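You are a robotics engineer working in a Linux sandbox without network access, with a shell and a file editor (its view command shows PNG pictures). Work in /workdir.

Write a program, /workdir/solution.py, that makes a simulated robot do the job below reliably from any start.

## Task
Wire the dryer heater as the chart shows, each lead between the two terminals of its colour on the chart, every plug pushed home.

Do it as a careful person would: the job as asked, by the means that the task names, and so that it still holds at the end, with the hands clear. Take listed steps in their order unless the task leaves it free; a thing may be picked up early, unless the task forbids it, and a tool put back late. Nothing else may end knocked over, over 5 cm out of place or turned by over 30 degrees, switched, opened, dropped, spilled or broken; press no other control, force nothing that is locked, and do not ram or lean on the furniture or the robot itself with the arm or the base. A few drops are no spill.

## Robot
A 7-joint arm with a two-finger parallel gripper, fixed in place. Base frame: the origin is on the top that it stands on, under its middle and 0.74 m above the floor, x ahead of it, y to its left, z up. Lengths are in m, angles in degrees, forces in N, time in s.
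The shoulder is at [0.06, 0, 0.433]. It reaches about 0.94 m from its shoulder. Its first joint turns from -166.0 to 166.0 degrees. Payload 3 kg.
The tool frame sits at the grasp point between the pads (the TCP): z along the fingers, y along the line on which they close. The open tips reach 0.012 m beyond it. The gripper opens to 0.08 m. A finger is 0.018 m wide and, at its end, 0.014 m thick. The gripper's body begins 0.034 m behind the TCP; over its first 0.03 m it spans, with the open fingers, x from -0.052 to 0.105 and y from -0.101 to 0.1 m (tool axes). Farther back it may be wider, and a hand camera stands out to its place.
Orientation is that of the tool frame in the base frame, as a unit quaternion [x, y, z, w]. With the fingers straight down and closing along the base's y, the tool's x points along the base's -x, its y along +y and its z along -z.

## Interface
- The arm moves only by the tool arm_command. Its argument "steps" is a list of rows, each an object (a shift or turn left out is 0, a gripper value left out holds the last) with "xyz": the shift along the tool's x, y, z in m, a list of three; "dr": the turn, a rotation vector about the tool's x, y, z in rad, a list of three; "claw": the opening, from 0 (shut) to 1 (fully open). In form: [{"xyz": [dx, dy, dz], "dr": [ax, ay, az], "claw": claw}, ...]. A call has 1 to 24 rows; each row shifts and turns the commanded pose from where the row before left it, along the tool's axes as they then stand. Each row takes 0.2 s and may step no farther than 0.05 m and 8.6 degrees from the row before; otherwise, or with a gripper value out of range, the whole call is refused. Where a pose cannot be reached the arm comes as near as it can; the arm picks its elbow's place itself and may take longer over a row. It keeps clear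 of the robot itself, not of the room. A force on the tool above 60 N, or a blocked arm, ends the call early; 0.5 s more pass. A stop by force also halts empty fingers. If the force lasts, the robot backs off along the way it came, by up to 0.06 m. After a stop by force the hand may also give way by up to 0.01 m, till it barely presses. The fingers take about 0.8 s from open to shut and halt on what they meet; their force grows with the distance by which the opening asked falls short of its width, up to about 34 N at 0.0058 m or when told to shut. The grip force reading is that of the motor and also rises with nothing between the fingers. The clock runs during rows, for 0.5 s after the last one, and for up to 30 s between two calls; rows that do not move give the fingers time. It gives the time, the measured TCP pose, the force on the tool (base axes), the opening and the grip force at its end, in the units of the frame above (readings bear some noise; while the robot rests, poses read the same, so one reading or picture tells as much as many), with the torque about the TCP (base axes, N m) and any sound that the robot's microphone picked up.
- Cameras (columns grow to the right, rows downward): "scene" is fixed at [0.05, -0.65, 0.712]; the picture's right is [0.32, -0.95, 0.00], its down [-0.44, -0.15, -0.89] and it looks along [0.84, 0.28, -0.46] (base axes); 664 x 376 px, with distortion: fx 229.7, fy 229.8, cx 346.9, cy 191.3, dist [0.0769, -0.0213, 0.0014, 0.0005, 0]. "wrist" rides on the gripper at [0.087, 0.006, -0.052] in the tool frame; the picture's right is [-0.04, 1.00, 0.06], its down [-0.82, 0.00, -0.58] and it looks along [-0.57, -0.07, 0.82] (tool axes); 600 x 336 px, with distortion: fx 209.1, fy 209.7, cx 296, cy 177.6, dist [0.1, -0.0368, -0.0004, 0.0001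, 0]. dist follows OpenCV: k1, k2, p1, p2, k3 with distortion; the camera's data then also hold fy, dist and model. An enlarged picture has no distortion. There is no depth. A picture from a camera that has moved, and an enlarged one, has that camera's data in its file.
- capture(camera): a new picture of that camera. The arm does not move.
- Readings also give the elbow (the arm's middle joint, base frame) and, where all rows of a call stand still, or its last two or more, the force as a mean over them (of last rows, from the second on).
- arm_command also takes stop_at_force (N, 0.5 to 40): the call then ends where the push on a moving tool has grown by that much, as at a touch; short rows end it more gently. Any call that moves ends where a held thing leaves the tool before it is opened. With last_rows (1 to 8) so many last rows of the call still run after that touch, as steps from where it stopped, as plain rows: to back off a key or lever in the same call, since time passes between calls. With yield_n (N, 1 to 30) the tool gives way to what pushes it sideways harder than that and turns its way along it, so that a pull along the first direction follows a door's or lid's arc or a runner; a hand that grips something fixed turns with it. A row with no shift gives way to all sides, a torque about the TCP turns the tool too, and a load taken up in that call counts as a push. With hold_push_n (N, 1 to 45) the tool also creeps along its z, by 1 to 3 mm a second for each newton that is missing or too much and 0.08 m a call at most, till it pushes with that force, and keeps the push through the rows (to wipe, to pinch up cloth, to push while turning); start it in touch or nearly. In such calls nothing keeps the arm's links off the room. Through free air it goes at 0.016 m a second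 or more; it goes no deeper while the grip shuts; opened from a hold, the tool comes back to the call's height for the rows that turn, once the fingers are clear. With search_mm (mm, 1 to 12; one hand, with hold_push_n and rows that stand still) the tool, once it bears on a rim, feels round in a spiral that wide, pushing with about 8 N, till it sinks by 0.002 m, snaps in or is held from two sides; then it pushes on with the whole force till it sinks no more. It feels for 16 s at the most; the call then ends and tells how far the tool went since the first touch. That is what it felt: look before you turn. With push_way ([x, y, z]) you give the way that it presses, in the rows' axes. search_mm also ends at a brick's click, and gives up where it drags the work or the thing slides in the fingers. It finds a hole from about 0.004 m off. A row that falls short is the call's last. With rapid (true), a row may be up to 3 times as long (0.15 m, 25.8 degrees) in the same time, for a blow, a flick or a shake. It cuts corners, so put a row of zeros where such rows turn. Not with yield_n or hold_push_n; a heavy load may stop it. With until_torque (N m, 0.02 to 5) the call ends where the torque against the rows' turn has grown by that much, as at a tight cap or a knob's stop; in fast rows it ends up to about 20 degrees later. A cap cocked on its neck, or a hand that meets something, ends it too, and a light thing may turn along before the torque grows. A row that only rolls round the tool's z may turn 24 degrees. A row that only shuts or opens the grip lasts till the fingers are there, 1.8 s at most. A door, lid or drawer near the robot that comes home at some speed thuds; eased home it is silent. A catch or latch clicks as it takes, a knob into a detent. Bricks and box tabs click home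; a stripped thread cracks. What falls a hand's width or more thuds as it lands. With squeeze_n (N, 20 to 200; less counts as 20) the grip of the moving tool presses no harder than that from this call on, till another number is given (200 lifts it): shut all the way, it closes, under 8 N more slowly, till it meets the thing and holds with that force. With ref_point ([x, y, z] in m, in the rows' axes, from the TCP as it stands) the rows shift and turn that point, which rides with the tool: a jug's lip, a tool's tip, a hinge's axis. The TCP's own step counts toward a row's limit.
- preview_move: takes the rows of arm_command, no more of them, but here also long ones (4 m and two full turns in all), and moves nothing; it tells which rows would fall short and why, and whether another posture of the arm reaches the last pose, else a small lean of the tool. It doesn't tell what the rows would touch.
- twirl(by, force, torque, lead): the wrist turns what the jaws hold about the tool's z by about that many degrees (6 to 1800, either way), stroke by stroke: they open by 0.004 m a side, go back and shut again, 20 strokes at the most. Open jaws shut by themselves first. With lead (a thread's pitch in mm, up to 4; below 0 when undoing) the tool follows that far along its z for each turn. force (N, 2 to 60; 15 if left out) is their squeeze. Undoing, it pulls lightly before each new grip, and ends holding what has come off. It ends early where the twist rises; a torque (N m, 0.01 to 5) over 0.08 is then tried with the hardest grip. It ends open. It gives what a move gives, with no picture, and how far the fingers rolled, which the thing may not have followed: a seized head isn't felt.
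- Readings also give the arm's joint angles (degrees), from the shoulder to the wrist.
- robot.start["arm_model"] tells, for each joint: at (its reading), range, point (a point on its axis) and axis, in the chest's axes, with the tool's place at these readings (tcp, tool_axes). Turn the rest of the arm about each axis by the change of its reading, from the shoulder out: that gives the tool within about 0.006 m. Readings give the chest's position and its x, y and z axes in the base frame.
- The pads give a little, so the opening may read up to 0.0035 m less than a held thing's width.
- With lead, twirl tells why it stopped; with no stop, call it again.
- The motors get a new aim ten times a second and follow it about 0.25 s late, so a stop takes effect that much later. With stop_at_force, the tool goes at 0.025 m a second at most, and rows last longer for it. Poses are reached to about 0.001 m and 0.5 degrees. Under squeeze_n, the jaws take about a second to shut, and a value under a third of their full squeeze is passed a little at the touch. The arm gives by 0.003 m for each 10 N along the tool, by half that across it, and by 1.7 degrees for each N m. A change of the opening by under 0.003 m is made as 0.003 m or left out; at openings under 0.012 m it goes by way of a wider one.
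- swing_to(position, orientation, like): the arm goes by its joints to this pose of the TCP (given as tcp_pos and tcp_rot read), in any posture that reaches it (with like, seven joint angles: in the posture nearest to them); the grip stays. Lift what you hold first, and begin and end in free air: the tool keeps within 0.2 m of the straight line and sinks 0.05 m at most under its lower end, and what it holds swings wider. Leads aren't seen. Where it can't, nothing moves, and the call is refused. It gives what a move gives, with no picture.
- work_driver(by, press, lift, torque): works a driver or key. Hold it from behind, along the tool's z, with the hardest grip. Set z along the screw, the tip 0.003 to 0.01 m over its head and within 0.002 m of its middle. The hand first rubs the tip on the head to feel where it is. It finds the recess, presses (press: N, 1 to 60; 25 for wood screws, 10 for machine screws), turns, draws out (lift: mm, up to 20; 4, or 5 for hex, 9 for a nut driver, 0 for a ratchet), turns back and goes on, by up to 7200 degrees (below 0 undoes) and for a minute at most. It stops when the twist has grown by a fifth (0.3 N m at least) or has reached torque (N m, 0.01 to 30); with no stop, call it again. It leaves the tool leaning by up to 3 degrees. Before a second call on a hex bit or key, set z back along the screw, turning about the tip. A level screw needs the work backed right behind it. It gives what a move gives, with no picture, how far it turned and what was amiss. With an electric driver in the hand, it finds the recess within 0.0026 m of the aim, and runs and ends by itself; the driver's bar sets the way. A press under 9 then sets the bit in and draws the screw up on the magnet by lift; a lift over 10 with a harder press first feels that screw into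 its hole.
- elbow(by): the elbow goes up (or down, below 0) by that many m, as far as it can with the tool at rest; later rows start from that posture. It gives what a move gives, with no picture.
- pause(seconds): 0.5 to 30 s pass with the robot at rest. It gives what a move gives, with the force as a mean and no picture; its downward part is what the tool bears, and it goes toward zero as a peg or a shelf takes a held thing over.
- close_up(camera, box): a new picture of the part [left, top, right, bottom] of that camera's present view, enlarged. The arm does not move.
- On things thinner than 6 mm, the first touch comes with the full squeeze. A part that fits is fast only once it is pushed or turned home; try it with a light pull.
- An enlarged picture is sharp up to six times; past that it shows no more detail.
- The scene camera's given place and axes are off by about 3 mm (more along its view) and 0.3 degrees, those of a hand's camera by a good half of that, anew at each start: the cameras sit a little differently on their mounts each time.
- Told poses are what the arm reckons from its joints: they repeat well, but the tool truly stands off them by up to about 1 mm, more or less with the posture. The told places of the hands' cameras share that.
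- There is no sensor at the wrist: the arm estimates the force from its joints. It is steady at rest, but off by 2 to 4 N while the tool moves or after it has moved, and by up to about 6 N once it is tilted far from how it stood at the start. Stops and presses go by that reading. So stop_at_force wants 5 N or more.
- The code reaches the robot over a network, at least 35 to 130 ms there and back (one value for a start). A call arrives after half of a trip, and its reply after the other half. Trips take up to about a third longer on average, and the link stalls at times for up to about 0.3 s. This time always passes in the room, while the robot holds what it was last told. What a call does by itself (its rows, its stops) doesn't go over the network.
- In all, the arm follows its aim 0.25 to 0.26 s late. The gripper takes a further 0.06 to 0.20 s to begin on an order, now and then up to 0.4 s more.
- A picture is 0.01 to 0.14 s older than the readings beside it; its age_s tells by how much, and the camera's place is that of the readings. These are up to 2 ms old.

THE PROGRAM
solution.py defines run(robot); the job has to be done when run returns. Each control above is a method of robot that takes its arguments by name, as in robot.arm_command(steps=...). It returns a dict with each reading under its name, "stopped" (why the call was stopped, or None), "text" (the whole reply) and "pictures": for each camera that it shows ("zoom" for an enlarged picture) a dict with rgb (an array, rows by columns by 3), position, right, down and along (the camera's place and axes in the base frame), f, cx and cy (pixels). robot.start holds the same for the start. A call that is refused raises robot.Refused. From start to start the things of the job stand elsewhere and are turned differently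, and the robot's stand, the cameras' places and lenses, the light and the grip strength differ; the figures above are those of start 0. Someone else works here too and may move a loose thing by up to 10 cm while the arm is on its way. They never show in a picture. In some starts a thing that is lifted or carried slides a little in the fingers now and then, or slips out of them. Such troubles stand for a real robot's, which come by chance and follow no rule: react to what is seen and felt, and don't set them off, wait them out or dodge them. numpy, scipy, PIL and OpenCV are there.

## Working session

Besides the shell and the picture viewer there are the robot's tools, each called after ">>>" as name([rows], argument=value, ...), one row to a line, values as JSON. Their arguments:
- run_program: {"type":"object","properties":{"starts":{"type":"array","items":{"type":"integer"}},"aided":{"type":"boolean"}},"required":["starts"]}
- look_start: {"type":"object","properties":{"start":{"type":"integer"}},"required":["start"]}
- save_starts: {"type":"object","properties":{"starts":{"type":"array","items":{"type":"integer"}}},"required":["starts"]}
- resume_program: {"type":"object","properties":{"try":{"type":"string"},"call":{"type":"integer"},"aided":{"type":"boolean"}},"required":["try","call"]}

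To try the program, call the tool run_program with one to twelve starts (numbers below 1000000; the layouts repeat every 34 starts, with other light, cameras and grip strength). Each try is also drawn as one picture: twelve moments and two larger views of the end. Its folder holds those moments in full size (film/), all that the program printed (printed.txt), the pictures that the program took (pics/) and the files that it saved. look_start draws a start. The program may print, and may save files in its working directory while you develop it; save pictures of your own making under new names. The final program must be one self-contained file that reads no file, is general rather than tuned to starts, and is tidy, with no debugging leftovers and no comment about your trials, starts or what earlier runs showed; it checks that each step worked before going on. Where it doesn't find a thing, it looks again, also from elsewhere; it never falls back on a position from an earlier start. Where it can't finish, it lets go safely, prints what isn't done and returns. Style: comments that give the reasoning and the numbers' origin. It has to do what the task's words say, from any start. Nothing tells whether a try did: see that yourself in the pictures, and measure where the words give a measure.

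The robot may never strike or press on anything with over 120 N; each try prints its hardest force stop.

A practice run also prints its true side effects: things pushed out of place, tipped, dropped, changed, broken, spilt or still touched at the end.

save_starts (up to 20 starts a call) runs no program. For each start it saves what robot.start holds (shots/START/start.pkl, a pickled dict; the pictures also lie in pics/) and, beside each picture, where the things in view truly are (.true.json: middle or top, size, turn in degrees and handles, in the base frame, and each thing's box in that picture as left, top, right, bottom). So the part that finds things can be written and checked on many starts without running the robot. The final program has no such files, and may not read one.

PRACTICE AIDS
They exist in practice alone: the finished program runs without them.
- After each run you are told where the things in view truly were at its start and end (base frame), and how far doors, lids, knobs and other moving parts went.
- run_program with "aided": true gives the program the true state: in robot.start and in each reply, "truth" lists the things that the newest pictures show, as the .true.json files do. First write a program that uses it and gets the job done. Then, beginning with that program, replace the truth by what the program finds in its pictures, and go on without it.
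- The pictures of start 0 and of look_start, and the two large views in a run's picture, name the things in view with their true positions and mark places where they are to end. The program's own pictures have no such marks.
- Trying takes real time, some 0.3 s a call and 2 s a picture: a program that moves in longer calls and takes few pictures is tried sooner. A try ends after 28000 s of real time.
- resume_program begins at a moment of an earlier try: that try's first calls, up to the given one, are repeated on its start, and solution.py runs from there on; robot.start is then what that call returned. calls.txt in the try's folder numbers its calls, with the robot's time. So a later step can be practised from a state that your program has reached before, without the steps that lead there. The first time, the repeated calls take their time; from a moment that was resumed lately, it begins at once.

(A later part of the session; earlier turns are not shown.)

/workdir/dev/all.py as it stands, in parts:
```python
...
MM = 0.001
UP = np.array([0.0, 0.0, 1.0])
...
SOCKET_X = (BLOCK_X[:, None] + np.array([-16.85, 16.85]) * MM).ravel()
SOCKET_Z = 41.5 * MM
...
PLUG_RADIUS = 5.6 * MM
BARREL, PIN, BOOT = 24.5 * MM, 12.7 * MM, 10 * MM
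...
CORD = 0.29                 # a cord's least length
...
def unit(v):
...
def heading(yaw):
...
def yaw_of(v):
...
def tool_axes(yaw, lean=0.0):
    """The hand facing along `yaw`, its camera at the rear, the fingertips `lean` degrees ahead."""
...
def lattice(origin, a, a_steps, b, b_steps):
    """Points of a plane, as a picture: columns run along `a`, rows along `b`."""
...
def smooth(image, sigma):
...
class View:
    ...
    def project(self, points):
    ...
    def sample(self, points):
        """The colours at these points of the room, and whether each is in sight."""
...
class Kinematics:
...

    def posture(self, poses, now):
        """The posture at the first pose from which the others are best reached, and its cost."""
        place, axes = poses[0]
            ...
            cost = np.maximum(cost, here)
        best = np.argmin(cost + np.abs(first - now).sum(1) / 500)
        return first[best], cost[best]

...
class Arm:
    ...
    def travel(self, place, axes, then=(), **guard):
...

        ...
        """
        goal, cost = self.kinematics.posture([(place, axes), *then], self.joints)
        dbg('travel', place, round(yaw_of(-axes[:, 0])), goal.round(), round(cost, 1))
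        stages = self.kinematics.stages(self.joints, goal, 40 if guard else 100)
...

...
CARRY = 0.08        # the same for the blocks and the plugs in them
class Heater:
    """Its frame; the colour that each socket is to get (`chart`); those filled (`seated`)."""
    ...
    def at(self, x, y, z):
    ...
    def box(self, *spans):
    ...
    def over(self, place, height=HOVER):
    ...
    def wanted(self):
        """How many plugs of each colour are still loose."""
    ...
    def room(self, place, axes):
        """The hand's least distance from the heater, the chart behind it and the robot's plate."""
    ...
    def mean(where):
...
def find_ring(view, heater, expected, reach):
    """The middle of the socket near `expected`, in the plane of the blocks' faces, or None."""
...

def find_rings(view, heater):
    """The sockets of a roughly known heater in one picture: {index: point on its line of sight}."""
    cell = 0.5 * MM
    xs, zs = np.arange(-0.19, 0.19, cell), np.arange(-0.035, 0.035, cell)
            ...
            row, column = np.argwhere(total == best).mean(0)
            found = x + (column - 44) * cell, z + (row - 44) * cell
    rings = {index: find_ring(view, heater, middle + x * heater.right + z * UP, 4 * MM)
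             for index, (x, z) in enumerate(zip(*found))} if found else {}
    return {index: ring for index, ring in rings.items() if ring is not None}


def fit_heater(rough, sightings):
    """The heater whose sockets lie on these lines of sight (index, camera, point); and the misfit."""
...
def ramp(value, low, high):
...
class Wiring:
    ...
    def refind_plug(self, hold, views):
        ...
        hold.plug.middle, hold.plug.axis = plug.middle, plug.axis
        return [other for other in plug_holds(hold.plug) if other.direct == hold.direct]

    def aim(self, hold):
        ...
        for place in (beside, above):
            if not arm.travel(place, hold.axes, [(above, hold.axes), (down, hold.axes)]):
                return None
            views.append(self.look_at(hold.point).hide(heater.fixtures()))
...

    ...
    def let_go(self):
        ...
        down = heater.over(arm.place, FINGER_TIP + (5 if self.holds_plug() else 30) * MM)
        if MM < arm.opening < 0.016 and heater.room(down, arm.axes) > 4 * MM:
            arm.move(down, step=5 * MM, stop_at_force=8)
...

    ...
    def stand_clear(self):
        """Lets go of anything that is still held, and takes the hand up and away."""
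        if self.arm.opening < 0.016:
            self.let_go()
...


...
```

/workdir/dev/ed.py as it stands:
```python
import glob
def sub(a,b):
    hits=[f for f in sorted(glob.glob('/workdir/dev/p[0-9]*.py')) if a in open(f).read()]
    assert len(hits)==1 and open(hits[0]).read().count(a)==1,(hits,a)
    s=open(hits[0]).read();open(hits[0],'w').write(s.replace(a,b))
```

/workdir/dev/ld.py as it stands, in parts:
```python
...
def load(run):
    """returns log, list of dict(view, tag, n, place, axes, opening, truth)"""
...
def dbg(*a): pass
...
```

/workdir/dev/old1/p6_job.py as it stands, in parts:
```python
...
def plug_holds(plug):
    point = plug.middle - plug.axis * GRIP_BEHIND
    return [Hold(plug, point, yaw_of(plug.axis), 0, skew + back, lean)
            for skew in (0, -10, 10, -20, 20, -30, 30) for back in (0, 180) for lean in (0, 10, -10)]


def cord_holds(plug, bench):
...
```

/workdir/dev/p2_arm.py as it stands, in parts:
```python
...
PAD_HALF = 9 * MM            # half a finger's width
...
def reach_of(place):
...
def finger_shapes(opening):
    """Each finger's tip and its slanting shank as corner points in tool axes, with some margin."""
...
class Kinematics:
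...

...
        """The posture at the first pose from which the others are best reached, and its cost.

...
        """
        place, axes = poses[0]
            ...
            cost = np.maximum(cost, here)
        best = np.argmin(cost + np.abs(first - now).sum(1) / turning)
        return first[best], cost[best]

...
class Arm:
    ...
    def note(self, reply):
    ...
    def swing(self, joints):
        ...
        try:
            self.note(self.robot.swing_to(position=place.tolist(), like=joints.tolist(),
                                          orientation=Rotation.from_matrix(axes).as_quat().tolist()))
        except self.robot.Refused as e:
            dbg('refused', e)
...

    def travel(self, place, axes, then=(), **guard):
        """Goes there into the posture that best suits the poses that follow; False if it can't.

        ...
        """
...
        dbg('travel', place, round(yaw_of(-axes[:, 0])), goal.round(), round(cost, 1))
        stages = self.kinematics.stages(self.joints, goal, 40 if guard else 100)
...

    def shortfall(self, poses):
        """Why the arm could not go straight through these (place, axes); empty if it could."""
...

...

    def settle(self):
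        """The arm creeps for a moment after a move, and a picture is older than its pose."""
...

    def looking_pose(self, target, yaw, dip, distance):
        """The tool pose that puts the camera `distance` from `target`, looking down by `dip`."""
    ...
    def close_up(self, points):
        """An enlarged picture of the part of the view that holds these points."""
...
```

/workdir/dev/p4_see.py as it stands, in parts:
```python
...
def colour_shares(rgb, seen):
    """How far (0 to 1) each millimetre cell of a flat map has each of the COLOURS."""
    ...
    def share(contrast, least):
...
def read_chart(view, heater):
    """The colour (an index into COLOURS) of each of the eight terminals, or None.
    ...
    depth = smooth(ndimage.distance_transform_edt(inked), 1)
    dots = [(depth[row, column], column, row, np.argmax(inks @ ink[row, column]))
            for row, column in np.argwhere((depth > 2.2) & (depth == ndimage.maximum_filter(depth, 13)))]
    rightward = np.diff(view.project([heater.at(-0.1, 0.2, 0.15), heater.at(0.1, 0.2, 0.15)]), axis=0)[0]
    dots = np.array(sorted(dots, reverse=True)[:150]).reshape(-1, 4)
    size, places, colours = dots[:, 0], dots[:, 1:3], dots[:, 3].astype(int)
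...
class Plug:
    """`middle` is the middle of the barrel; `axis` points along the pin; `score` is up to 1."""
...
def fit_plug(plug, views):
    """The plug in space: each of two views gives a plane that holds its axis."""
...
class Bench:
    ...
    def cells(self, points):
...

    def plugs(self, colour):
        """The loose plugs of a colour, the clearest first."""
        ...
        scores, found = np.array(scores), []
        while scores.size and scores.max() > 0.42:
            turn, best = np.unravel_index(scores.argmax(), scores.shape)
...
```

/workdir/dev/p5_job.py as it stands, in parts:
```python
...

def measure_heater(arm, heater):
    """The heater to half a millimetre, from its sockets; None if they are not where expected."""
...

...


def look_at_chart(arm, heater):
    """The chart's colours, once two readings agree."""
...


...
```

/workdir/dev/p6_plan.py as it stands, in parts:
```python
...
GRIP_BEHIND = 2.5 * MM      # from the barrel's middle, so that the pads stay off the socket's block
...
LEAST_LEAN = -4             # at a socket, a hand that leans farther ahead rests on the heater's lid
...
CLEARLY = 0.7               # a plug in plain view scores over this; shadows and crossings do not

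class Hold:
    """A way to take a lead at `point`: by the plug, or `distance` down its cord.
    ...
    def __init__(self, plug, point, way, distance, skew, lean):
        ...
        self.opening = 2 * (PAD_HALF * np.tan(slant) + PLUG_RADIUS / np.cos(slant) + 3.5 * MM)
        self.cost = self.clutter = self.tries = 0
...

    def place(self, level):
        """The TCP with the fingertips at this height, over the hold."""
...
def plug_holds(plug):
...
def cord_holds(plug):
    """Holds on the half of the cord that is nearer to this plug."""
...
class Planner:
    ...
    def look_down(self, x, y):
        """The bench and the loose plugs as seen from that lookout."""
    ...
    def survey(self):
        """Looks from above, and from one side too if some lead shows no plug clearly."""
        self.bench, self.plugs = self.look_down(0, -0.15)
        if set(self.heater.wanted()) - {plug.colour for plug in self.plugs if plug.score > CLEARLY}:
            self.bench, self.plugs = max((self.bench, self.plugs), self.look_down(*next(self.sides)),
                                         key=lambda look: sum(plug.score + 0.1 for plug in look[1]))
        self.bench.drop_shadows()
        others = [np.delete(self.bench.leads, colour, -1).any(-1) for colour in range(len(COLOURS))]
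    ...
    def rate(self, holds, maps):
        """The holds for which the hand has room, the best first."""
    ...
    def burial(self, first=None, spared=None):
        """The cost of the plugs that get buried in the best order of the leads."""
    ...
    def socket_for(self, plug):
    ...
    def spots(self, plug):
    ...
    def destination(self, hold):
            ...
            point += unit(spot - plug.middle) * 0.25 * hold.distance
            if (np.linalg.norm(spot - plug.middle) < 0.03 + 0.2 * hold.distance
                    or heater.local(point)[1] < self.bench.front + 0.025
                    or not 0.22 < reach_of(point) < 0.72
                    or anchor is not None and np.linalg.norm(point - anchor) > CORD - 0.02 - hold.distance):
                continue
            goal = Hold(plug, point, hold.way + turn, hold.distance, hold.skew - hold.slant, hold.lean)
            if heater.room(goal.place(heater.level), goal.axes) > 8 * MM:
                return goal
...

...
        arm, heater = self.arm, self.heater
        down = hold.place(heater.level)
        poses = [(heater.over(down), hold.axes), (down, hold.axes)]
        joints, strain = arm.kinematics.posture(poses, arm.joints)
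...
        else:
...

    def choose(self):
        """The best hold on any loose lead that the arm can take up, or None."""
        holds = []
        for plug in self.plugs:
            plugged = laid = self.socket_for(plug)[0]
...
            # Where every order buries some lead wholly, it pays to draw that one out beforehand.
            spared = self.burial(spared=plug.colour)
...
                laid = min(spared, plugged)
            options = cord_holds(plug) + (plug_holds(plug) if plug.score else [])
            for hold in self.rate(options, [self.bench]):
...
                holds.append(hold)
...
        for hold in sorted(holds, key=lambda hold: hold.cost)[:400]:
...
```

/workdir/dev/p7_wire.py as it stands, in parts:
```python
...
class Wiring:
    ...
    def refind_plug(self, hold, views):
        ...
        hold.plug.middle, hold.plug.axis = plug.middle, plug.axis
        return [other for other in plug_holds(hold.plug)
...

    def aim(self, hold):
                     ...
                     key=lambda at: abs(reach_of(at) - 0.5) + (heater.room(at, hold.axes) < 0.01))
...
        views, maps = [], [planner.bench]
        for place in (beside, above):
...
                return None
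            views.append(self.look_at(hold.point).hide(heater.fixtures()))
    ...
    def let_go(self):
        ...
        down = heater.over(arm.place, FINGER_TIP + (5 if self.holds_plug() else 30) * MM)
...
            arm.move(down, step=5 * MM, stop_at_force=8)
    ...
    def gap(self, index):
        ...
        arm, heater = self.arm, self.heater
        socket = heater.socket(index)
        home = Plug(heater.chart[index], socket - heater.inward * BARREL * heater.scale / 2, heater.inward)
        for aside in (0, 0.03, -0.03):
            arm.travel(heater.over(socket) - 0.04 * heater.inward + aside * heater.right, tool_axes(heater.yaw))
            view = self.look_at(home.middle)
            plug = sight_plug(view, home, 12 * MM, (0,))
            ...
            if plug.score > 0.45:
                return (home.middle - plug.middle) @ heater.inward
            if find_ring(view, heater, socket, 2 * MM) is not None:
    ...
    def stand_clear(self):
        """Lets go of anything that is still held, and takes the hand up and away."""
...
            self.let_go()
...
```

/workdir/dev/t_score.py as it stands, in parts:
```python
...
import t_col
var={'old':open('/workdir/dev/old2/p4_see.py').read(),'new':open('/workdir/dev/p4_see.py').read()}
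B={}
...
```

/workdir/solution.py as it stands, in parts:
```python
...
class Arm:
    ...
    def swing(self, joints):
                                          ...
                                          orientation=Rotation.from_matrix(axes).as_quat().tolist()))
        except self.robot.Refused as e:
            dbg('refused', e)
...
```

```bash
cd /workdir/dev; python3 - <<'EOF'
from ed import sub
sub('''    def posture(self, poses, now):
        """The posture at the first pose from which the others are best reached, and its cost."""''',
'''    def posture(self, poses, now, turning=500):
        """The posture at the first pose from which the others are best reached, and its cost.

        In choosing it, `turning` degrees of joint travel from `now` count as a cost of 1.
        """''')
sub("np.abs(first - now).sum(1) / 500)","np.abs(first - now).sum(1) / turning)")
sub('''        goal, cost = self.kinematics.posture([(place, axes), *then], self.joints)
''','''        # With a lead in the fingers, a strained posture is better than turning the long way round.
        turning = 40 if self.is_shut() else 500
        goal, cost = self.kinematics.posture([(place, axes), *then], self.joints, turning)
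''')
sub('''    def settle(self):''','''    def is_shut(self):
        """Whether the fingers are nearer together than they ever are around a loose plug."""
        return self.opening < 0.016

    def settle(self):''')
sub("if MM < arm.opening < 0.016 and heater.room(down, arm.axes) > 4 * MM:","if arm.is_shut() and arm.opening > MM and heater.room(down, arm.axes) > 4 * MM:")
sub("if self.arm.opening < 0.016:","if self.arm.is_shut():")
sub('''        self.cost = self.clutter = self.tries = 0
''','''        self.cost = self.clutter = self.tries = 0
        self.onward = []
''')
s=open('p6_plan.py').read()
a=s.index('    def choose(self):')
s=s[:a]+'''    def effort(self, hold):
        """What the hold costs the arm (inf: it can't); notes the pose that it can go on to."""
        arm, heater = self.arm, self.heater
        down = hold.place(heater.level)
        poses = [(heater.over(down), hold.axes), (down, hold.axes)]
        joints, strain = arm.kinematics.posture(poses, arm.joints)
        if strain > STRAINED:
            return np.inf
        if hold.direct:
            socket = heater.socket(self.socket_for(hold.plug)[1])
            goal = socket - heater.inward * BARREL, tool_axes(heater.yaw, hold.lean)
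        elif laid := self.destination(hold):
            goal = laid.place(heater.level), laid.axes
        else:
            return np.inf
        if "no clear posture" in arm.shortfall(poses):
            return np.inf
        # Turning the long way round twists a plug's cord, and flings a lead held by its cord about.
        long_way = 0.8 if hold.direct else 2.5
        onward = arm.kinematics.posture([*poses, goal], arm.joints)
        if onward[1] < strain + 10:
            hold.onward, (joints, strain), long_way = [goal], onward, 0
        return long_way + max(strain - 4, 0) / 15 + 0.5 * ramp(abs(joints[4]), 80, 120)

    def choose(self):
        """The best hold on any loose lead that the arm can take up, or None."""
        holds = []
        for plug in self.plugs:
            plugged = laid = self.socket_for(plug)[0]
            moves = sum(hold.plug.colour == plug.colour and not hold.direct for hold in self.tried)
            # Where every order buries some lead wholly, it pays to draw that one out beforehand.
            spared = self.burial(spared=plug.colour)
            if spared + 3 < self.burial() and not moves:
                laid = min(spared, plugged)
            options = cord_holds(plug) + (plug_holds(plug) if plug.score else [])
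            for hold in self.rate(options, [self.bench]):
                # Laying a lead anew promises less with each time that it was done.
                hold.cost += plugged if hold.direct else laid + 0.15 * moves
                holds.append(hold)
        best, least = None, np.inf
        for hold in sorted(holds, key=lambda hold: hold.cost)[:400]:
            if hold.cost >= least:
                break
            hold.cost += self.effort(hold)
            if hold.cost < least:
                best, least = hold, hold.cost
        return best
'''
open('p6_plan.py','w').write(s)
sub('''CLEARLY = 0.7 ''','''STRAINED = 30               # a posture that costs more has several joints at their ends
CLEARLY = 0.7 ''')
sub('''            if not arm.travel(place, hold.axes, [(above, hold.axes), (down, hold.axes)]):
''','''            if not arm.travel(place, hold.axes, poses):
''')
sub('''        views, maps = [], [planner.bench]
''','''        poses = [(above, hold.axes), (down, hold.axes), *hold.onward]
        views, maps = [], [planner.bench]
''')
sub('''        return [other for other in plug_holds(hold.plug) if other.direct == hold.direct]''',
'''        return [other for other in plug_holds(hold.plug)
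                if other.direct == hold.direct and abs(other.skew - hold.skew) < 90]''')
EOF
cd ..; python3 dev/t_plan.py 029_start32 "[58,224,314,565]" 020_start24 "[0,1,2]" 020_start28 "[0,3]" 025_start4 "[209,264]"; dev/mk
```

```text
029_start32 58 red d 0 skew 0 cost 4.30 cl 0.00 socket 4.30 3 [] t 1.6 3.1
029_start32 224 black d 0.087 skew 0 cost 4.23 cl 0.00 socket 2.78 1 [-0.19] t 1.4 1.5
029_start32 314 black d 0.035 skew 180 cost -0.22 cl 0.00 socket -3.00 1 [] t 4.5 1.1
029_start32 565 yellow d 0.077 skew -20 cost -1.44 cl 0.00 socket -3.00 4 [] t 1.5 1.0
020_start24 51 black d 0 skew 10 cost 3.26 cl 0.00 socket 3.11 1 [] t 2.1 4.2
020_start24 93 black d 0 skew 10 cost -2.85 cl 0.00 socket -3.00 5 [] t 1.6 2.5
020_start24 137 red d 0 skew 0 cost 1.73 cl 0.00 socket 1.73 3 [] t 1.4 2.5
020_start28 52 black d 0 skew 0 cost 2.10 cl 0.00 socket 2.10 1 [] t 1.8 2.3
020_start28 155 red d 0 skew 20 cost -2.76 cl 0.00 socket -3.00 3 [] t 1.4 1.5
025_start4 209 black d 0 skew 10 cost -2.18 cl 0.00 socket -3.00 5 [] t 1.5 4.0
025_start4 264 black d 0 skew 0 cost -2.37 cl 0.00 socket -3.00 5 [] t 2.0 4.6
```

```bash
cd /workdir; cat > /tmp/s.py <<'EOF'
__name__='x';exec(open('/workdir/dev/t_plan.py').read())
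for run,ns in (('029_start32',(224,314)),('020_start24',(93,)),('020_start28',(155,))):
    L,V=load(run)
    for n in ns:
        P=planner_at(L,V,n);h=P.choose();K=P.arm.kinematics;down=h.place(P.heater.level)
        poses=[(P.heater.over(down),h.axes),(down,h.axes)]
        a,c=K.posture(poses,P.arm.joints);b,d=K.posture(poses+h.onward,P.arm.joints)
        print(n,a.round(),round(c,1),b.round(),round(d,1),len(h.onward),end=' ')
        if h.onward: g,e=K.posture(h.onward,b,40);print(g.round(),round(e,1))
EOF
python3 /tmp/s.py
```

```text
224 [  21.   52.   40.  104.  -49.   42. -194.] 1.5 [ 96.  52. -40. 104.  49.  42. 107.] 2.3 1 [ 82.  73. -23.  72.  34.  42.  62.] 1.7
314 [111.  48. -39. 114.  51.  37. 103.] 1.4 [111.  48. -39. 114.  51.  37. 103.] 1.4 1 [ 70.  44.  -9. 144. -37. -10.  68.] 0.2
93 [  19.   30.   28.  134.  -41.   33. -187.] 0.4 [   7.   35.   39.  133.  -51.   38. -181.] 2.3 1 [   6.   44.   28.  134.  -83.   29. -196.] 2.2
155 [  23.   28.   25.  140.  -41.   18. -187.] 0.4 [104.  34. -40. 138.  58.  25. 102.] 1.3 1 [ 79.  53. -30. 114.  58.  29.  57.] 0.5
```

```bash
cd /workdir; cat > dev/final <<'EOF'
#!/usr/bin/env python3
import glob,re,sys
s=''.join(open(f).read() for f in sorted(glob.glob('/workdir/dev/p[0-9]*.py')))
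s=''.join(l for l in s.splitlines(True) if not re.match(r'\s*(dbg|keep)\(',l)).replace('Refused as e:','Refused:')
assert 'dbg' not in s and 'keep(' not in s
out=sys.argv[1] if len(sys.argv)>1 else '/workdir/solution.py'
open(out,'w').write(s);compile(s,out,'exec')
for k,l in enumerate(s.splitlines(),1):
    if len(l)>100: print(k,l)
print(len(s.splitlines()),'lines')
EOF
chmod +x dev/final; dev/final /tmp/f.py
```

```text
176         """For many postures: the places of the joints and the TCP, the joint axes, the tool axes."""
215                    for swivel in (-30, 0, 30) for bend in (-25, 35) for roll in range(-150, 151, 30)]
229         """Postures up to `goal`, `most` degrees apart, between which the tool goes about straight."""
233         upright = Rotation.from_rotvec(np.cross(tools[1, :, 2], unit(tools[0, :, 2] + tools[2, :, 2])))
235         if depth and (np.linalg.norm(stray) > 0.02 or stray[2] < -5 * MM or upright.magnitude() > 0.1
279         count = int(max(np.linalg.norm(goal - start) / step, np.degrees(np.linalg.norm(turn)) / 8)) + 1
306                                           orientation=Rotation.from_matrix(axes).as_quat().tolist()))
365         hidden = [self.place + shape @ self.axes.T for shape in finger_shapes(self.opening) + [body]]
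384         """The camera sits up to 3 mm off its told place. The fingers in its picture show how far."""
391             shots.append((self.close_up(self.place + tips @ self.axes.T), self.place, self.axes, self.opening))
570     for scale, slope in itertools.product(np.arange(0.9, 1.16, 0.01), np.arange(-0.05, 0.051, 0.01)):
585     """The heater whose sockets lie on these lines of sight (index, camera, point); and the misfit."""
634     blue = np.maximum(share(b - r, 0.7), ramp(b / r, 2.0, 2.5)) * ramp(r - 0.3 * (b - r), 0.85, 0.65)
643     black = ramp(light - 0.7 * (b - r), 0.56, 0.4) * ramp(light, 0.8, 0.7) * (1 - np.maximum(red, blue))
662             for row, column in np.argwhere((depth > 2.2) & (depth == ndimage.maximum_filter(depth, 13)))]
663     rightward = np.diff(view.project([heater.at(-0.1, 0.2, 0.15), heater.at(0.1, 0.2, 0.15)]), axis=0)[0]
702     along, across = (np.arange(-half - reach, half + reach, cell) for half in (BARREL, 2 * PLUG_RADIUS))
707     own = colour_shares(*view.sample(lattice(rough.middle, rough.axis, steps, side, steps)))[..., rough.colour]
710         axis, normal = (np.cos(turn) * a + np.sin(turn) * b for a, b in ((rough.axis, side), (side, -rough.axis)))
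741         middle = np.linalg.lstsq(planes, (planes * ([s.middle for s in seen] * 2)).sum(1), rcond=None)[0]
742         plug = Plug(plug.colour, middle, axis * np.sign(axis @ plug.axis), min(s.score for s in seen))
785             lead &= np.isin(labels, [label for label, box in enumerate(ndimage.find_objects(cores), 1)
815                 offsets = lattice(0, axis, along, np.cross(UP, axis), across) * MM * self.heater.scale
826             sides = np.minimum(*(shade(self.edges, range(-10, 11, 4), side * np.arange(5, 8)).max(1).mean(1)
872     """Candidates for the heater, the likeliest first: from the start's pictures, then from above."""
880     for turn, good in ((None, 0.8), (0, 0.72), (35, 0.72), (-35, 0.72), (70, 0.65), (-70, 0), (0, 0)):
900                 sightings += [(index, view.place, ring) for index, ring in rings.items() if ring is not None]
907     heater = measure([(arm.looking_pose(heater.at(0.02 * side, 0, SOCKET_Z), heater.yaw + 25 * side, 50, 0.27),
908                        (-0.18, 0.18)) for side in (-1, 0, 1)], lambda view: find_rings(view, heater))
914                    lambda view: {index: find_ring(view, heater, heater.socket(index), 6 * MM) for index in range(8)})
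925         colours = read_chart(arm.close_up(heater.box((x - reach, x + reach), (0.2,), (0.05, 0.25))), heater)
984     return [Hold(plug, plug.middle - plug.axis * GRIP_BEHIND, yaw_of(plug.axis), 0, skew + back, lean)
985             for skew in range(-30, 31, 10) for back in (0, 180) for lean in (0, 10, LEAST_LEAN, -12)]
995                       for skew in (0, -20, 20, -40, 40) for back in (0, 180) for lean in (0, 12, -20, -35)]
1037             self.bench, self.plugs = max((self.bench, self.plugs), self.look_down(*next(self.sides)),
1080                          + (not hold.direct) + 5 * hold.distance + 2 * max(0.8 - hold.plug.score, 0))
1085                 if earlier.plug.colour == hold.plug.colour and np.linalg.norm(earlier.point - hold.point) < 0.015:
1113         ends, own = (SOCKET_X[np.equal(heater.chart, c)] * heater.scale for c in (colour, plug.colour))
1160         for x, y in itertools.product(np.arange(-0.3, 0.301, 0.015), np.arange(least_y, -0.07, 0.01)):
1179         for (_, x, y, yaw), twist in itertools.product(self.spots(plug)[:150], (0, -30, 30, -60, 60)):
1181             point = spot + Rotation.from_rotvec(UP * np.radians(turn)).apply(hold.point - plug.middle)
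1187                     or anchor is not None and np.linalg.norm(point - anchor) > CORD - 0.02 - hold.distance):
1189             goal = Hold(plug, point, hold.way + turn, hold.distance, hold.skew - hold.slant, hold.lean)
1266         flat = lattice(hold.point, heading(hold.way), np.arange(-6, 7) * MM, heading(hold.way + 90), aside)
1270         best = np.unravel_index(np.argmax(share - 10 * abs(aside) - 3 * rises[:, None]), share.shape)
1273         return [Hold(hold.plug, points[best].mean(0), hold.way, hold.distance, hold.skew, hold.lean)]
1451         home = heater.socket(index) + UP * 4 * MM - heater.inward * (BARREL * heater.scale + PAD_HALF)
1468         home = Plug(heater.chart[index], socket - heater.inward * BARREL * heater.scale / 2, heater.inward)
1470             arm.travel(heater.over(socket) - 0.04 * heater.inward + aside * heater.right, tool_axes(heater.yaw))
1556 lines
```

```bash
cd /workdir/dev; mkdir -p old3; cp p*.py old3/; python3 - <<'EOF'
from ed import sub
sub('"""For many postures: the places of the joints and the TCP, the joint axes, the tool axes."""','"""For many postures: the places of the joints and TCP, the joint axes, the tool axes."""')
sub('''                   for swivel in (-30, 0, 30) for bend in (-25, 35) for roll in range(-150, 151, 30)]''',
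'''                   for swivel in (-30, 0, 30) for bend in (-25, 35)
                   for roll in range(-150, 151, 30)]''')
sub('"""Postures up to `goal`, `most` degrees apart, between which the tool goes about straight."""','"""Postures up to `goal`, `most` degrees apart, between which the tool goes straight."""')
sub('''        upright = Rotation.from_rotvec(np.cross(tools[1, :, 2], unit(tools[0, :, 2] + tools[2, :, 2])))
        stray = places[1, 7] - wanted
        if depth and (np.linalg.norm(stray) > 0.02 or stray[2] < -5 * MM or upright.magnitude() > 0.1
                      or abs(goal - start).max() > most):''','''        fingers = tools[..., 2]
        upright = Rotation.from_rotvec(np.cross(fingers[1], unit(fingers[0] + fingers[2])))
        stray = places[1, 7] - wanted
        if depth and (np.linalg.norm(stray) > 0.02 or stray[2] < -5 * MM
                      or upright.magnitude() > 0.1 or abs(goal - start).max() > most):''')
sub('''        count = int(max(np.linalg.norm(goal - start) / step, np.degrees(np.linalg.norm(turn)) / 8)) + 1
''','''        angle = np.degrees(np.linalg.norm(turn))
        count = int(max(np.linalg.norm(goal - start) / step, angle / 8)) + 1
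''')
sub('''        try:
            self.note(self.robot.swing_to(position=place.tolist(), like=joints.tolist(),
                                          orientation=Rotation.from_matrix(axes).as_quat().tolist()))''','''        orientation = Rotation.from_matrix(axes).as_quat()
        try:
            self.note(self.robot.swing_to(position=place.tolist(), like=joints.tolist(),
                                          orientation=orientation.tolist()))''')
sub('''        hidden = [self.place + shape @ self.axes.T for shape in finger_shapes(self.opening) + [body]]
''','''        hidden = [self.place + part @ self.axes.T for part in (body, *finger_shapes(self.opening))]
''')
sub('"""The camera sits up to 3 mm off its told place. The fingers in its picture show how far."""','"""The camera sits up to 3 mm off its told place. The fingers in its view show how far."""')
sub('''            shots.append((self.close_up(self.place + tips @ self.axes.T), self.place, self.axes, self.opening))
''','''            view = self.close_up(self.place + tips @ self.axes.T)
            shots.append((view, self.place, self.axes, self.opening))
''')
sub('''    for scale, slope in itertools.product(np.arange(0.9, 1.16, 0.01), np.arange(-0.05, 0.051, 0.01)):''',
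'''    for scale, slope in itertools.product(np.arange(90, 116) / 100, np.arange(-5, 6) / 100):''')
sub('"""The heater whose sockets lie on these lines of sight (index, camera, point); and the misfit."""','"""The heater whose sockets lie on these lines of sight (index, camera, point); the misfit."""')
sub('''    blue = np.maximum(share(b - r, 0.7), ramp(b / r, 2.0, 2.5)) * ramp(r - 0.3 * (b - r), 0.85, 0.65)
''','''    blue = np.maximum(share(b - r, 0.7), ramp(b / r, 2.0, 2.5))
    blue *= ramp(r - 0.3 * (b - r), 0.85, 0.65)
''')
sub('''    black = ramp(light - 0.7 * (b - r), 0.56, 0.4) * ramp(light, 0.8, 0.7) * (1 - np.maximum(red, blue))
''','''    black = ramp(light - 0.7 * (b - r), 0.56, 0.4) * ramp(light, 0.8, 0.7)
    black *= 1 - np.maximum(red, blue)
''')
sub('''    dots = [(depth[row, column], column, row, np.argmax(inks @ ink[row, column]))
            for row, column in np.argwhere((depth > 2.2) & (depth == ndimage.maximum_filter(depth, 13)))]
    rightward = np.diff(view.project([heater.at(-0.1, 0.2, 0.15), heater.at(0.1, 0.2, 0.15)]), axis=0)[0]
''','''    middles = np.argwhere((depth > 2.2) & (depth == ndimage.maximum_filter(depth, 13)))
    dots = [(depth[row, column], column, row, np.argmax(inks @ ink[row, column]))
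            for row, column in middles]
    (rightward,) = np.diff(view.project(heater.box((-0.1, 0.1), (0.2,), (0.15,))), axis=0)
''')
sub('''    along, across = (np.arange(-half - reach, half + reach, cell) for half in (BARREL, 2 * PLUG_RADIUS))
''','''    along, across = (np.arange(-half - reach, half + reach, cell)
                     for half in (BARREL, 2 * PLUG_RADIUS))
''')
sub('''    own = colour_shares(*view.sample(lattice(rough.middle, rough.axis, steps, side, steps)))[..., rough.colour]
''','''    around = lattice(rough.middle, rough.axis, steps, side, steps)
    own = colour_shares(*view.sample(around))[..., rough.colour]
''')
sub('''        axis, normal = (np.cos(turn) * a + np.sin(turn) * b for a, b in ((rough.axis, side), (side, -rough.axis)))
''','''        axis = np.cos(turn) * rough.axis + np.sin(turn) * side
        normal = np.cos(turn) * side - np.sin(turn) * rough.axis
''')
sub('''        middle = np.linalg.lstsq(planes, (planes * ([s.middle for s in seen] * 2)).sum(1), rcond=None)[0]
        plug = Plug(plug.colour, middle, axis * np.sign(axis @ plug.axis), min(s.score for s in seen))
''','''        offsets = (planes * ([s.middle for s in seen] * 2)).sum(1)
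        plug = Plug(plug.colour, np.linalg.lstsq(planes, offsets, rcond=None)[0],
                    axis * np.sign(axis @ plug.axis), min(s.score for s in seen))
''')
sub('''            lead &= np.isin(labels, [label for label, box in enumerate(ndimage.find_objects(cores), 1)
''','''            boxes = enumerate(ndimage.find_objects(cores), 1)
            lead &= np.isin(labels, [label for label, box in boxes
''')
s=open('p4_see.py').read()
a=s.index('    def plugs(self, colour):');b=s.index('        while scores.size')
s=s[:a]+'''    def likeness(self, own, maybe, middles, axis):
        """How much (up to 1) the map looks like a plug along `axis` at each of the `middles`."""
        def shade(layer, along, across):
            offsets = lattice(0, axis, along, np.cross(UP, axis), across) * MM * self.heater.scale
            return layer[self.cells(middles[:, None, None] + offsets)]

        # Millimetres from the barrel's middle. A highlight on one side makes it look narrower.
        length = range(-10, 11, 4)
        barrel = np.mean([shade(maybe, length, (-half, half)).min(1) for half in (3, 4)], (0, 2))
        flanks = shade(own, length, (-9, -7, 7, 9)).mean((1, 2))
        front = shade(own, (17, 20), (-5, -3.5, 3.5, 5)).mean((1, 2))
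        beyond_pin = shade(own, (29, 33, 37), (-3, 0, 3)).max(1).mean(1)
        boot = shade(maybe, (-15, -18, -21, -24), (-1, 1)).mean((1, 2))
        cord = shade(maybe, (-29, -33, -37), (-4, -2, 0, 2, 4)).max(1).mean(1)
        sides = np.minimum(*(shade(self.edges, length, side * np.arange(5, 8)).max(1).mean(1)
                             for side in (-1, 1)))
        shape = barrel * (2 + boot + cord) / 4 - 0.3 * flanks - 0.5 * front - 0.15 * beyond_pin
        coloured = ramp(shade(own, length, (-3, 0, 3)).mean((1, 2)), 0.2, 0.6)
        return shape * coloured * (0.3 + 0.7 * sides)

    def plugs(self, colour):
        """The loose plugs of a colour, the clearest first."""
        own = self.shares[..., colour]
        # Blurred by 3 mm a cord keeps half of its colour, a barrel nine tenths.
        middles = self.points[::2, ::2][smooth(own, 3)[::2, ::2] > 0.55]
        # Another lead that lies across a plug speaks neither for it nor against it.
        maybe = np.maximum(own, 0.7 * self.shares.max(-1))
        axes = [heading(yaw) for yaw in range(0, 360, 6)]
        scores, found = np.array([self.likeness(own, maybe, middles, axis) for axis in axes]), []
'''+s[b:]
open('p4_see.py','w').write(s)
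sub('"""Candidates for the heater, the likeliest first: from the start\'s pictures, then from above."""','"""Candidates for the heater, the likeliest first: from the first pictures, then from above."""')
sub('''    for turn, good in ((None, 0.8), (0, 0.72), (35, 0.72), (-35, 0.72), (70, 0.65), (-70, 0), (0, 0)):''',
'''    for turn, good in zip((None, 0, 35, -35, 70, -70, 0), (0.8, 0.72, 0.72, 0.72, 0.65, 0, 0)):''')
s=open('p5_job.py').read()
a=s.index('def measure_heater');b=s.index('def look_at_chart')
s=s[:a]+'''def sight_sockets(arm, heater, looks, find):
    """The heater fitted to the sockets seen in `looks` (tool pose, span of x); or None."""
    sightings = []
    for pose, xs in looks:
        if arm.travel(*pose):
            arm.settle()
            keep('rings', 0)
            view = arm.close_up(heater.box(xs, (0,), (0.02, 0.06)))
            sightings += [(index, view.place, ring) for index, ring in find(view, heater).items()]
    # More than eight sightings cannot all come from one place.
    if len(sightings) < 11:
        return None
    fitted, misfit = fit_heater(heater, sightings)
    dbg('heater', len(sightings), fitted.origin, round(fitted.yaw, 2), round(fitted.scale, 4), misfit)
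    keep('h', (fitted.origin, fitted.yaw, fitted.scale))
    return fitted if misfit < 2 * MM and abs(fitted.scale - 1) < 0.15 else None


def measure_heater(arm, rough):
    """The heater to half a millimetre, from its sockets; None if they are not where expected."""
    poses = [arm.looking_pose(rough.at(0.02 * side, 0, SOCKET_Z), rough.yaw + 25 * side, 50, 0.27)
             for side in (-1, 0, 1)]
    heater = sight_sockets(arm, rough, [(pose, (-0.18, 0.18)) for pose in poses], find_row)
    if heater is None:
        return None
    # The arm's own error changes with its posture, so the hand now stands as it will to plug in.
    looks = [((heater.at(x, -0.06, CARRY), tool_axes(heater.yaw)), (x - 0.07, x + 0.07))
             for x in np.linspace(0.125, -0.125, 6)]
    return sight_sockets(arm, heater, looks, find_rings)


'''+s[b:]
open('p5_job.py','w').write(s)
sub('''def find_rings(view, heater):
    """The sockets of a roughly known heater in one picture: {index: point on its line of sight}."""
''','''def find_rings(view, heater, expected=None, reach=6 * MM):
    """The sockets that show near where they are expected: {index: point on its line of sight}."""
    rings = [find_ring(view, heater, point, reach)
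             for point in expected or map(heater.socket, range(8))]
    return {index: ring for index, ring in enumerate(rings) if ring is not None}


def find_row(view, heater):
    """The same for a heater whose place is only roughly known."""
''')
sub('''            found = x + (column - 44) * cell, z + (row - 44) * cell
    rings = {index: find_ring(view, heater, middle + x * heater.right + z * UP, 4 * MM)
             for index, (x, z) in enumerate(zip(*found))} if found else {}
    return {index: ring for index, ring in rings.items() if ring is not None}
''','''            found = [middle + across * heater.right + up * UP
                     for across, up in zip(x + (column - 44) * cell, z + (row - 44) * cell)]
    return find_rings(view, heater, found, 4 * MM) if found else {}
''')
sub('''        colours = read_chart(arm.close_up(heater.box((x - reach, x + reach), (0.2,), (0.05, 0.25))), heater)
''','''        view = arm.close_up(heater.box((x - reach, x + reach), (0.2,), (0.05, 0.25)))
        colours = read_chart(view, heater)
''')
sub('''    return [Hold(plug, plug.middle - plug.axis * GRIP_BEHIND, yaw_of(plug.axis), 0, skew + back, lean)
            for skew in range(-30, 31, 10) for back in (0, 180) for lean in (0, 10, LEAST_LEAN, -12)]
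''','''    point = plug.middle - plug.axis * GRIP_BEHIND
    return [Hold(plug, point, yaw_of(plug.axis), 0, skew + back, lean)
            for skew in range(-30, 31, 10) for back in (0, 180)
            for lean in (0, 10, LEAST_LEAN, -12)]
''')
sub('''                      for skew in (0, -20, 20, -40, 40) for back in (0, 180) for lean in (0, 12, -20, -35)]''',
'''                      for skew in (0, -20, 20, -40, 40) for back in (0, 180)
                      for lean in (0, 12, -20, -35)]''')
sub('''        self.bench, self.plugs = self.look_down(0, -0.15)
        if set(self.heater.wanted()) - {plug.colour for plug in self.plugs if plug.score > CLEARLY}:
            self.bench, self.plugs = max((self.bench, self.plugs), self.look_down(*next(self.sides)),
                                         key=lambda look: sum(plug.score + 0.1 for plug in look[1]))
''','''        self.bench, self.plugs = above = self.look_down(0, -0.15)
        if set(self.heater.wanted()) - {plug.colour for plug in self.plugs if plug.score > CLEARLY}:
            self.bench, self.plugs = max(above, self.look_down(*next(self.sides)),
                                         key=lambda look: sum(plug.score + 0.1 for plug in look[1]))
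''')
sub('''                         + (not hold.direct) + 5 * hold.distance + 2 * max(0.8 - hold.plug.score, 0))''',
'''                         + (not hold.direct) + 5 * hold.distance
                         + 2 * max(0.8 - hold.plug.score, 0))''')
sub('''                if earlier.plug.colour == hold.plug.colour and np.linalg.norm(earlier.point - hold.point) < 0.015:''',
'''                if (earlier.plug.colour == hold.plug.colour
                        and np.linalg.norm(earlier.point - hold.point) < 0.015):''')
sub('''        ends, own = (SOCKET_X[np.equal(heater.chart, c)] * heater.scale for c in (colour, plug.colour))
''','''        ends, own = (SOCKET_X[np.equal(heater.chart, lead)] * heater.scale
                     for lead in (colour, plug.colour))
''')
sub('''        for x, y in itertools.product(np.arange(-0.3, 0.301, 0.015), np.arange(least_y, -0.07, 0.01)):''',
'''        for x, y in itertools.product(np.linspace(-0.3, 0.3, 41), np.arange(least_y, -0.07, 0.01)):''')
sub('''        for (_, x, y, yaw), twist in itertools.product(self.spots(plug)[:150], (0, -30, 30, -60, 60)):
            spot, turn = heater.at(x, y, PLUG_RADIUS), yaw + twist - yaw_of(plug.axis)
            point = spot + Rotation.from_rotvec(UP * np.radians(turn)).apply(hold.point - plug.middle)
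''','''        spots, offset = self.spots(plug)[:150], hold.point - plug.middle
        for (_, x, y, yaw), twist in itertools.product(spots, (0, -30, 30, -60, 60)):
            spot, turn = heater.at(x, y, PLUG_RADIUS), yaw + twist - yaw_of(plug.axis)
            point = spot + Rotation.from_rotvec(UP * np.radians(turn)).apply(offset)
''')
sub('''            if (np.linalg.norm(spot - plug.middle) < 0.03 + 0.2 * hold.distance
''','''            span = 0 if anchor is None else np.linalg.norm(point - anchor) + hold.distance
            if (np.linalg.norm(spot - plug.middle) < 0.03 + 0.2 * hold.distance
''')
sub('''                    or not 0.22 < reach_of(point) < 0.72
                    or anchor is not None and np.linalg.norm(point - anchor) > CORD - 0.02 - hold.distance):
                continue
            goal = Hold(plug, point, hold.way + turn, hold.distance, hold.skew - hold.slant, hold.lean)
''','''                    or not 0.22 < reach_of(point) < 0.72 or span > CORD - 0.02):
                continue
            straightened = hold.skew - hold.slant
            goal = Hold(plug, point, hold.way + turn, hold.distance, straightened, hold.lean)
''')
sub('''        flat = lattice(hold.point, heading(hold.way), np.arange(-6, 7) * MM, heading(hold.way + 90), aside)
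''','''        flat = lattice(hold.point, heading(hold.way), np.arange(-6, 7) * MM,
                       heading(hold.way + 90), aside)
''')
sub('''        best = np.unravel_index(np.argmax(share - 10 * abs(aside) - 3 * rises[:, None]), share.shape)
''','''        likely = share - 10 * abs(aside) - 3 * rises[:, None]
        best = np.unravel_index(likely.argmax(), likely.shape)
''')
sub('''        return [Hold(hold.plug, points[best].mean(0), hold.way, hold.distance, hold.skew, hold.lean)]
''','''        point = points[best].mean(0)
        return [Hold(hold.plug, point, hold.way, hold.distance, hold.skew, hold.lean)]
''')
sub('''        home = heater.socket(index) + UP * 4 * MM - heater.inward * (BARREL * heater.scale + PAD_HALF)
''','''        behind = BARREL * heater.scale + PAD_HALF
        home = heater.socket(index) + UP * 4 * MM - heater.inward * behind
''')
sub('''        socket = heater.socket(index)
        home = Plug(heater.chart[index], socket - heater.inward * BARREL * heater.scale / 2, heater.inward)
        for aside in (0, 0.03, -0.03):
            arm.travel(heater.over(socket) - 0.04 * heater.inward + aside * heater.right, tool_axes(heater.yaw))
''','''        socket, inward = heater.socket(index), heater.inward
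        home = Plug(heater.chart[index], socket - inward * BARREL * heater.scale / 2, inward)
        for aside in (0, 0.03, -0.03):
            place = heater.over(socket) - 0.04 * inward + aside * heater.right
            arm.travel(place, tool_axes(heater.yaw))
''')
sub("return (home.middle - plug.middle) @ heater.inward","return (home.middle - plug.middle) @ inward")
EOF
cd ..; dev/final /tmp/f.py; dev/mk; python3 dev/t_plan.py 029_start32 "[58,224,314]"; cat > /tmp/s.py <<'EOF'
exec(open('/workdir/dev/ld.py').read())
L,V=load('029_start32');h=Heater(*V[-1]['K']['h'])
print([len(find_row(v['view'],h)) for v in V if v['tag']=='rings'][:3],[len(find_rings(v['view'],h)) for v in V if v['tag']=='rings'],[read_chart(v['view'],h) for v in V if v['tag']=='chart'])
c=[v for v in V if v['tag']=='close'][:2];p=fit_plug(Plug(1,c[0]['val'],-c[0]['axes'][:,0]),[v['view'] for v in c]);print(p.score,p.middle)
EOF
python3 /tmp/s.py
```

```text
1592 lines
029_start32 58 red d 0 skew 0 cost 4.30 cl 0.00 socket 4.30 3 [] t 1.8 2.7
029_start32 224 black d 0.087 skew 0 cost 4.23 cl 0.00 socket 2.78 1 [-0.19] t 1.3 1.8
029_start32 314 black d 0.035 skew 180 cost -0.22 cl 0.00 socket -3.00 1 [] t 5.0 1.5
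[8, 8, 8] [8, 8, 8, 2, 3, 3, 3, 3, 2] [None, [0, 1, 1, 2, 0, 3, 2, 3], [0, 1, 1, 2, 0, 3, 2, 3]]
0.79669588804245 [ 0.36  0.36 -0.  ]
```

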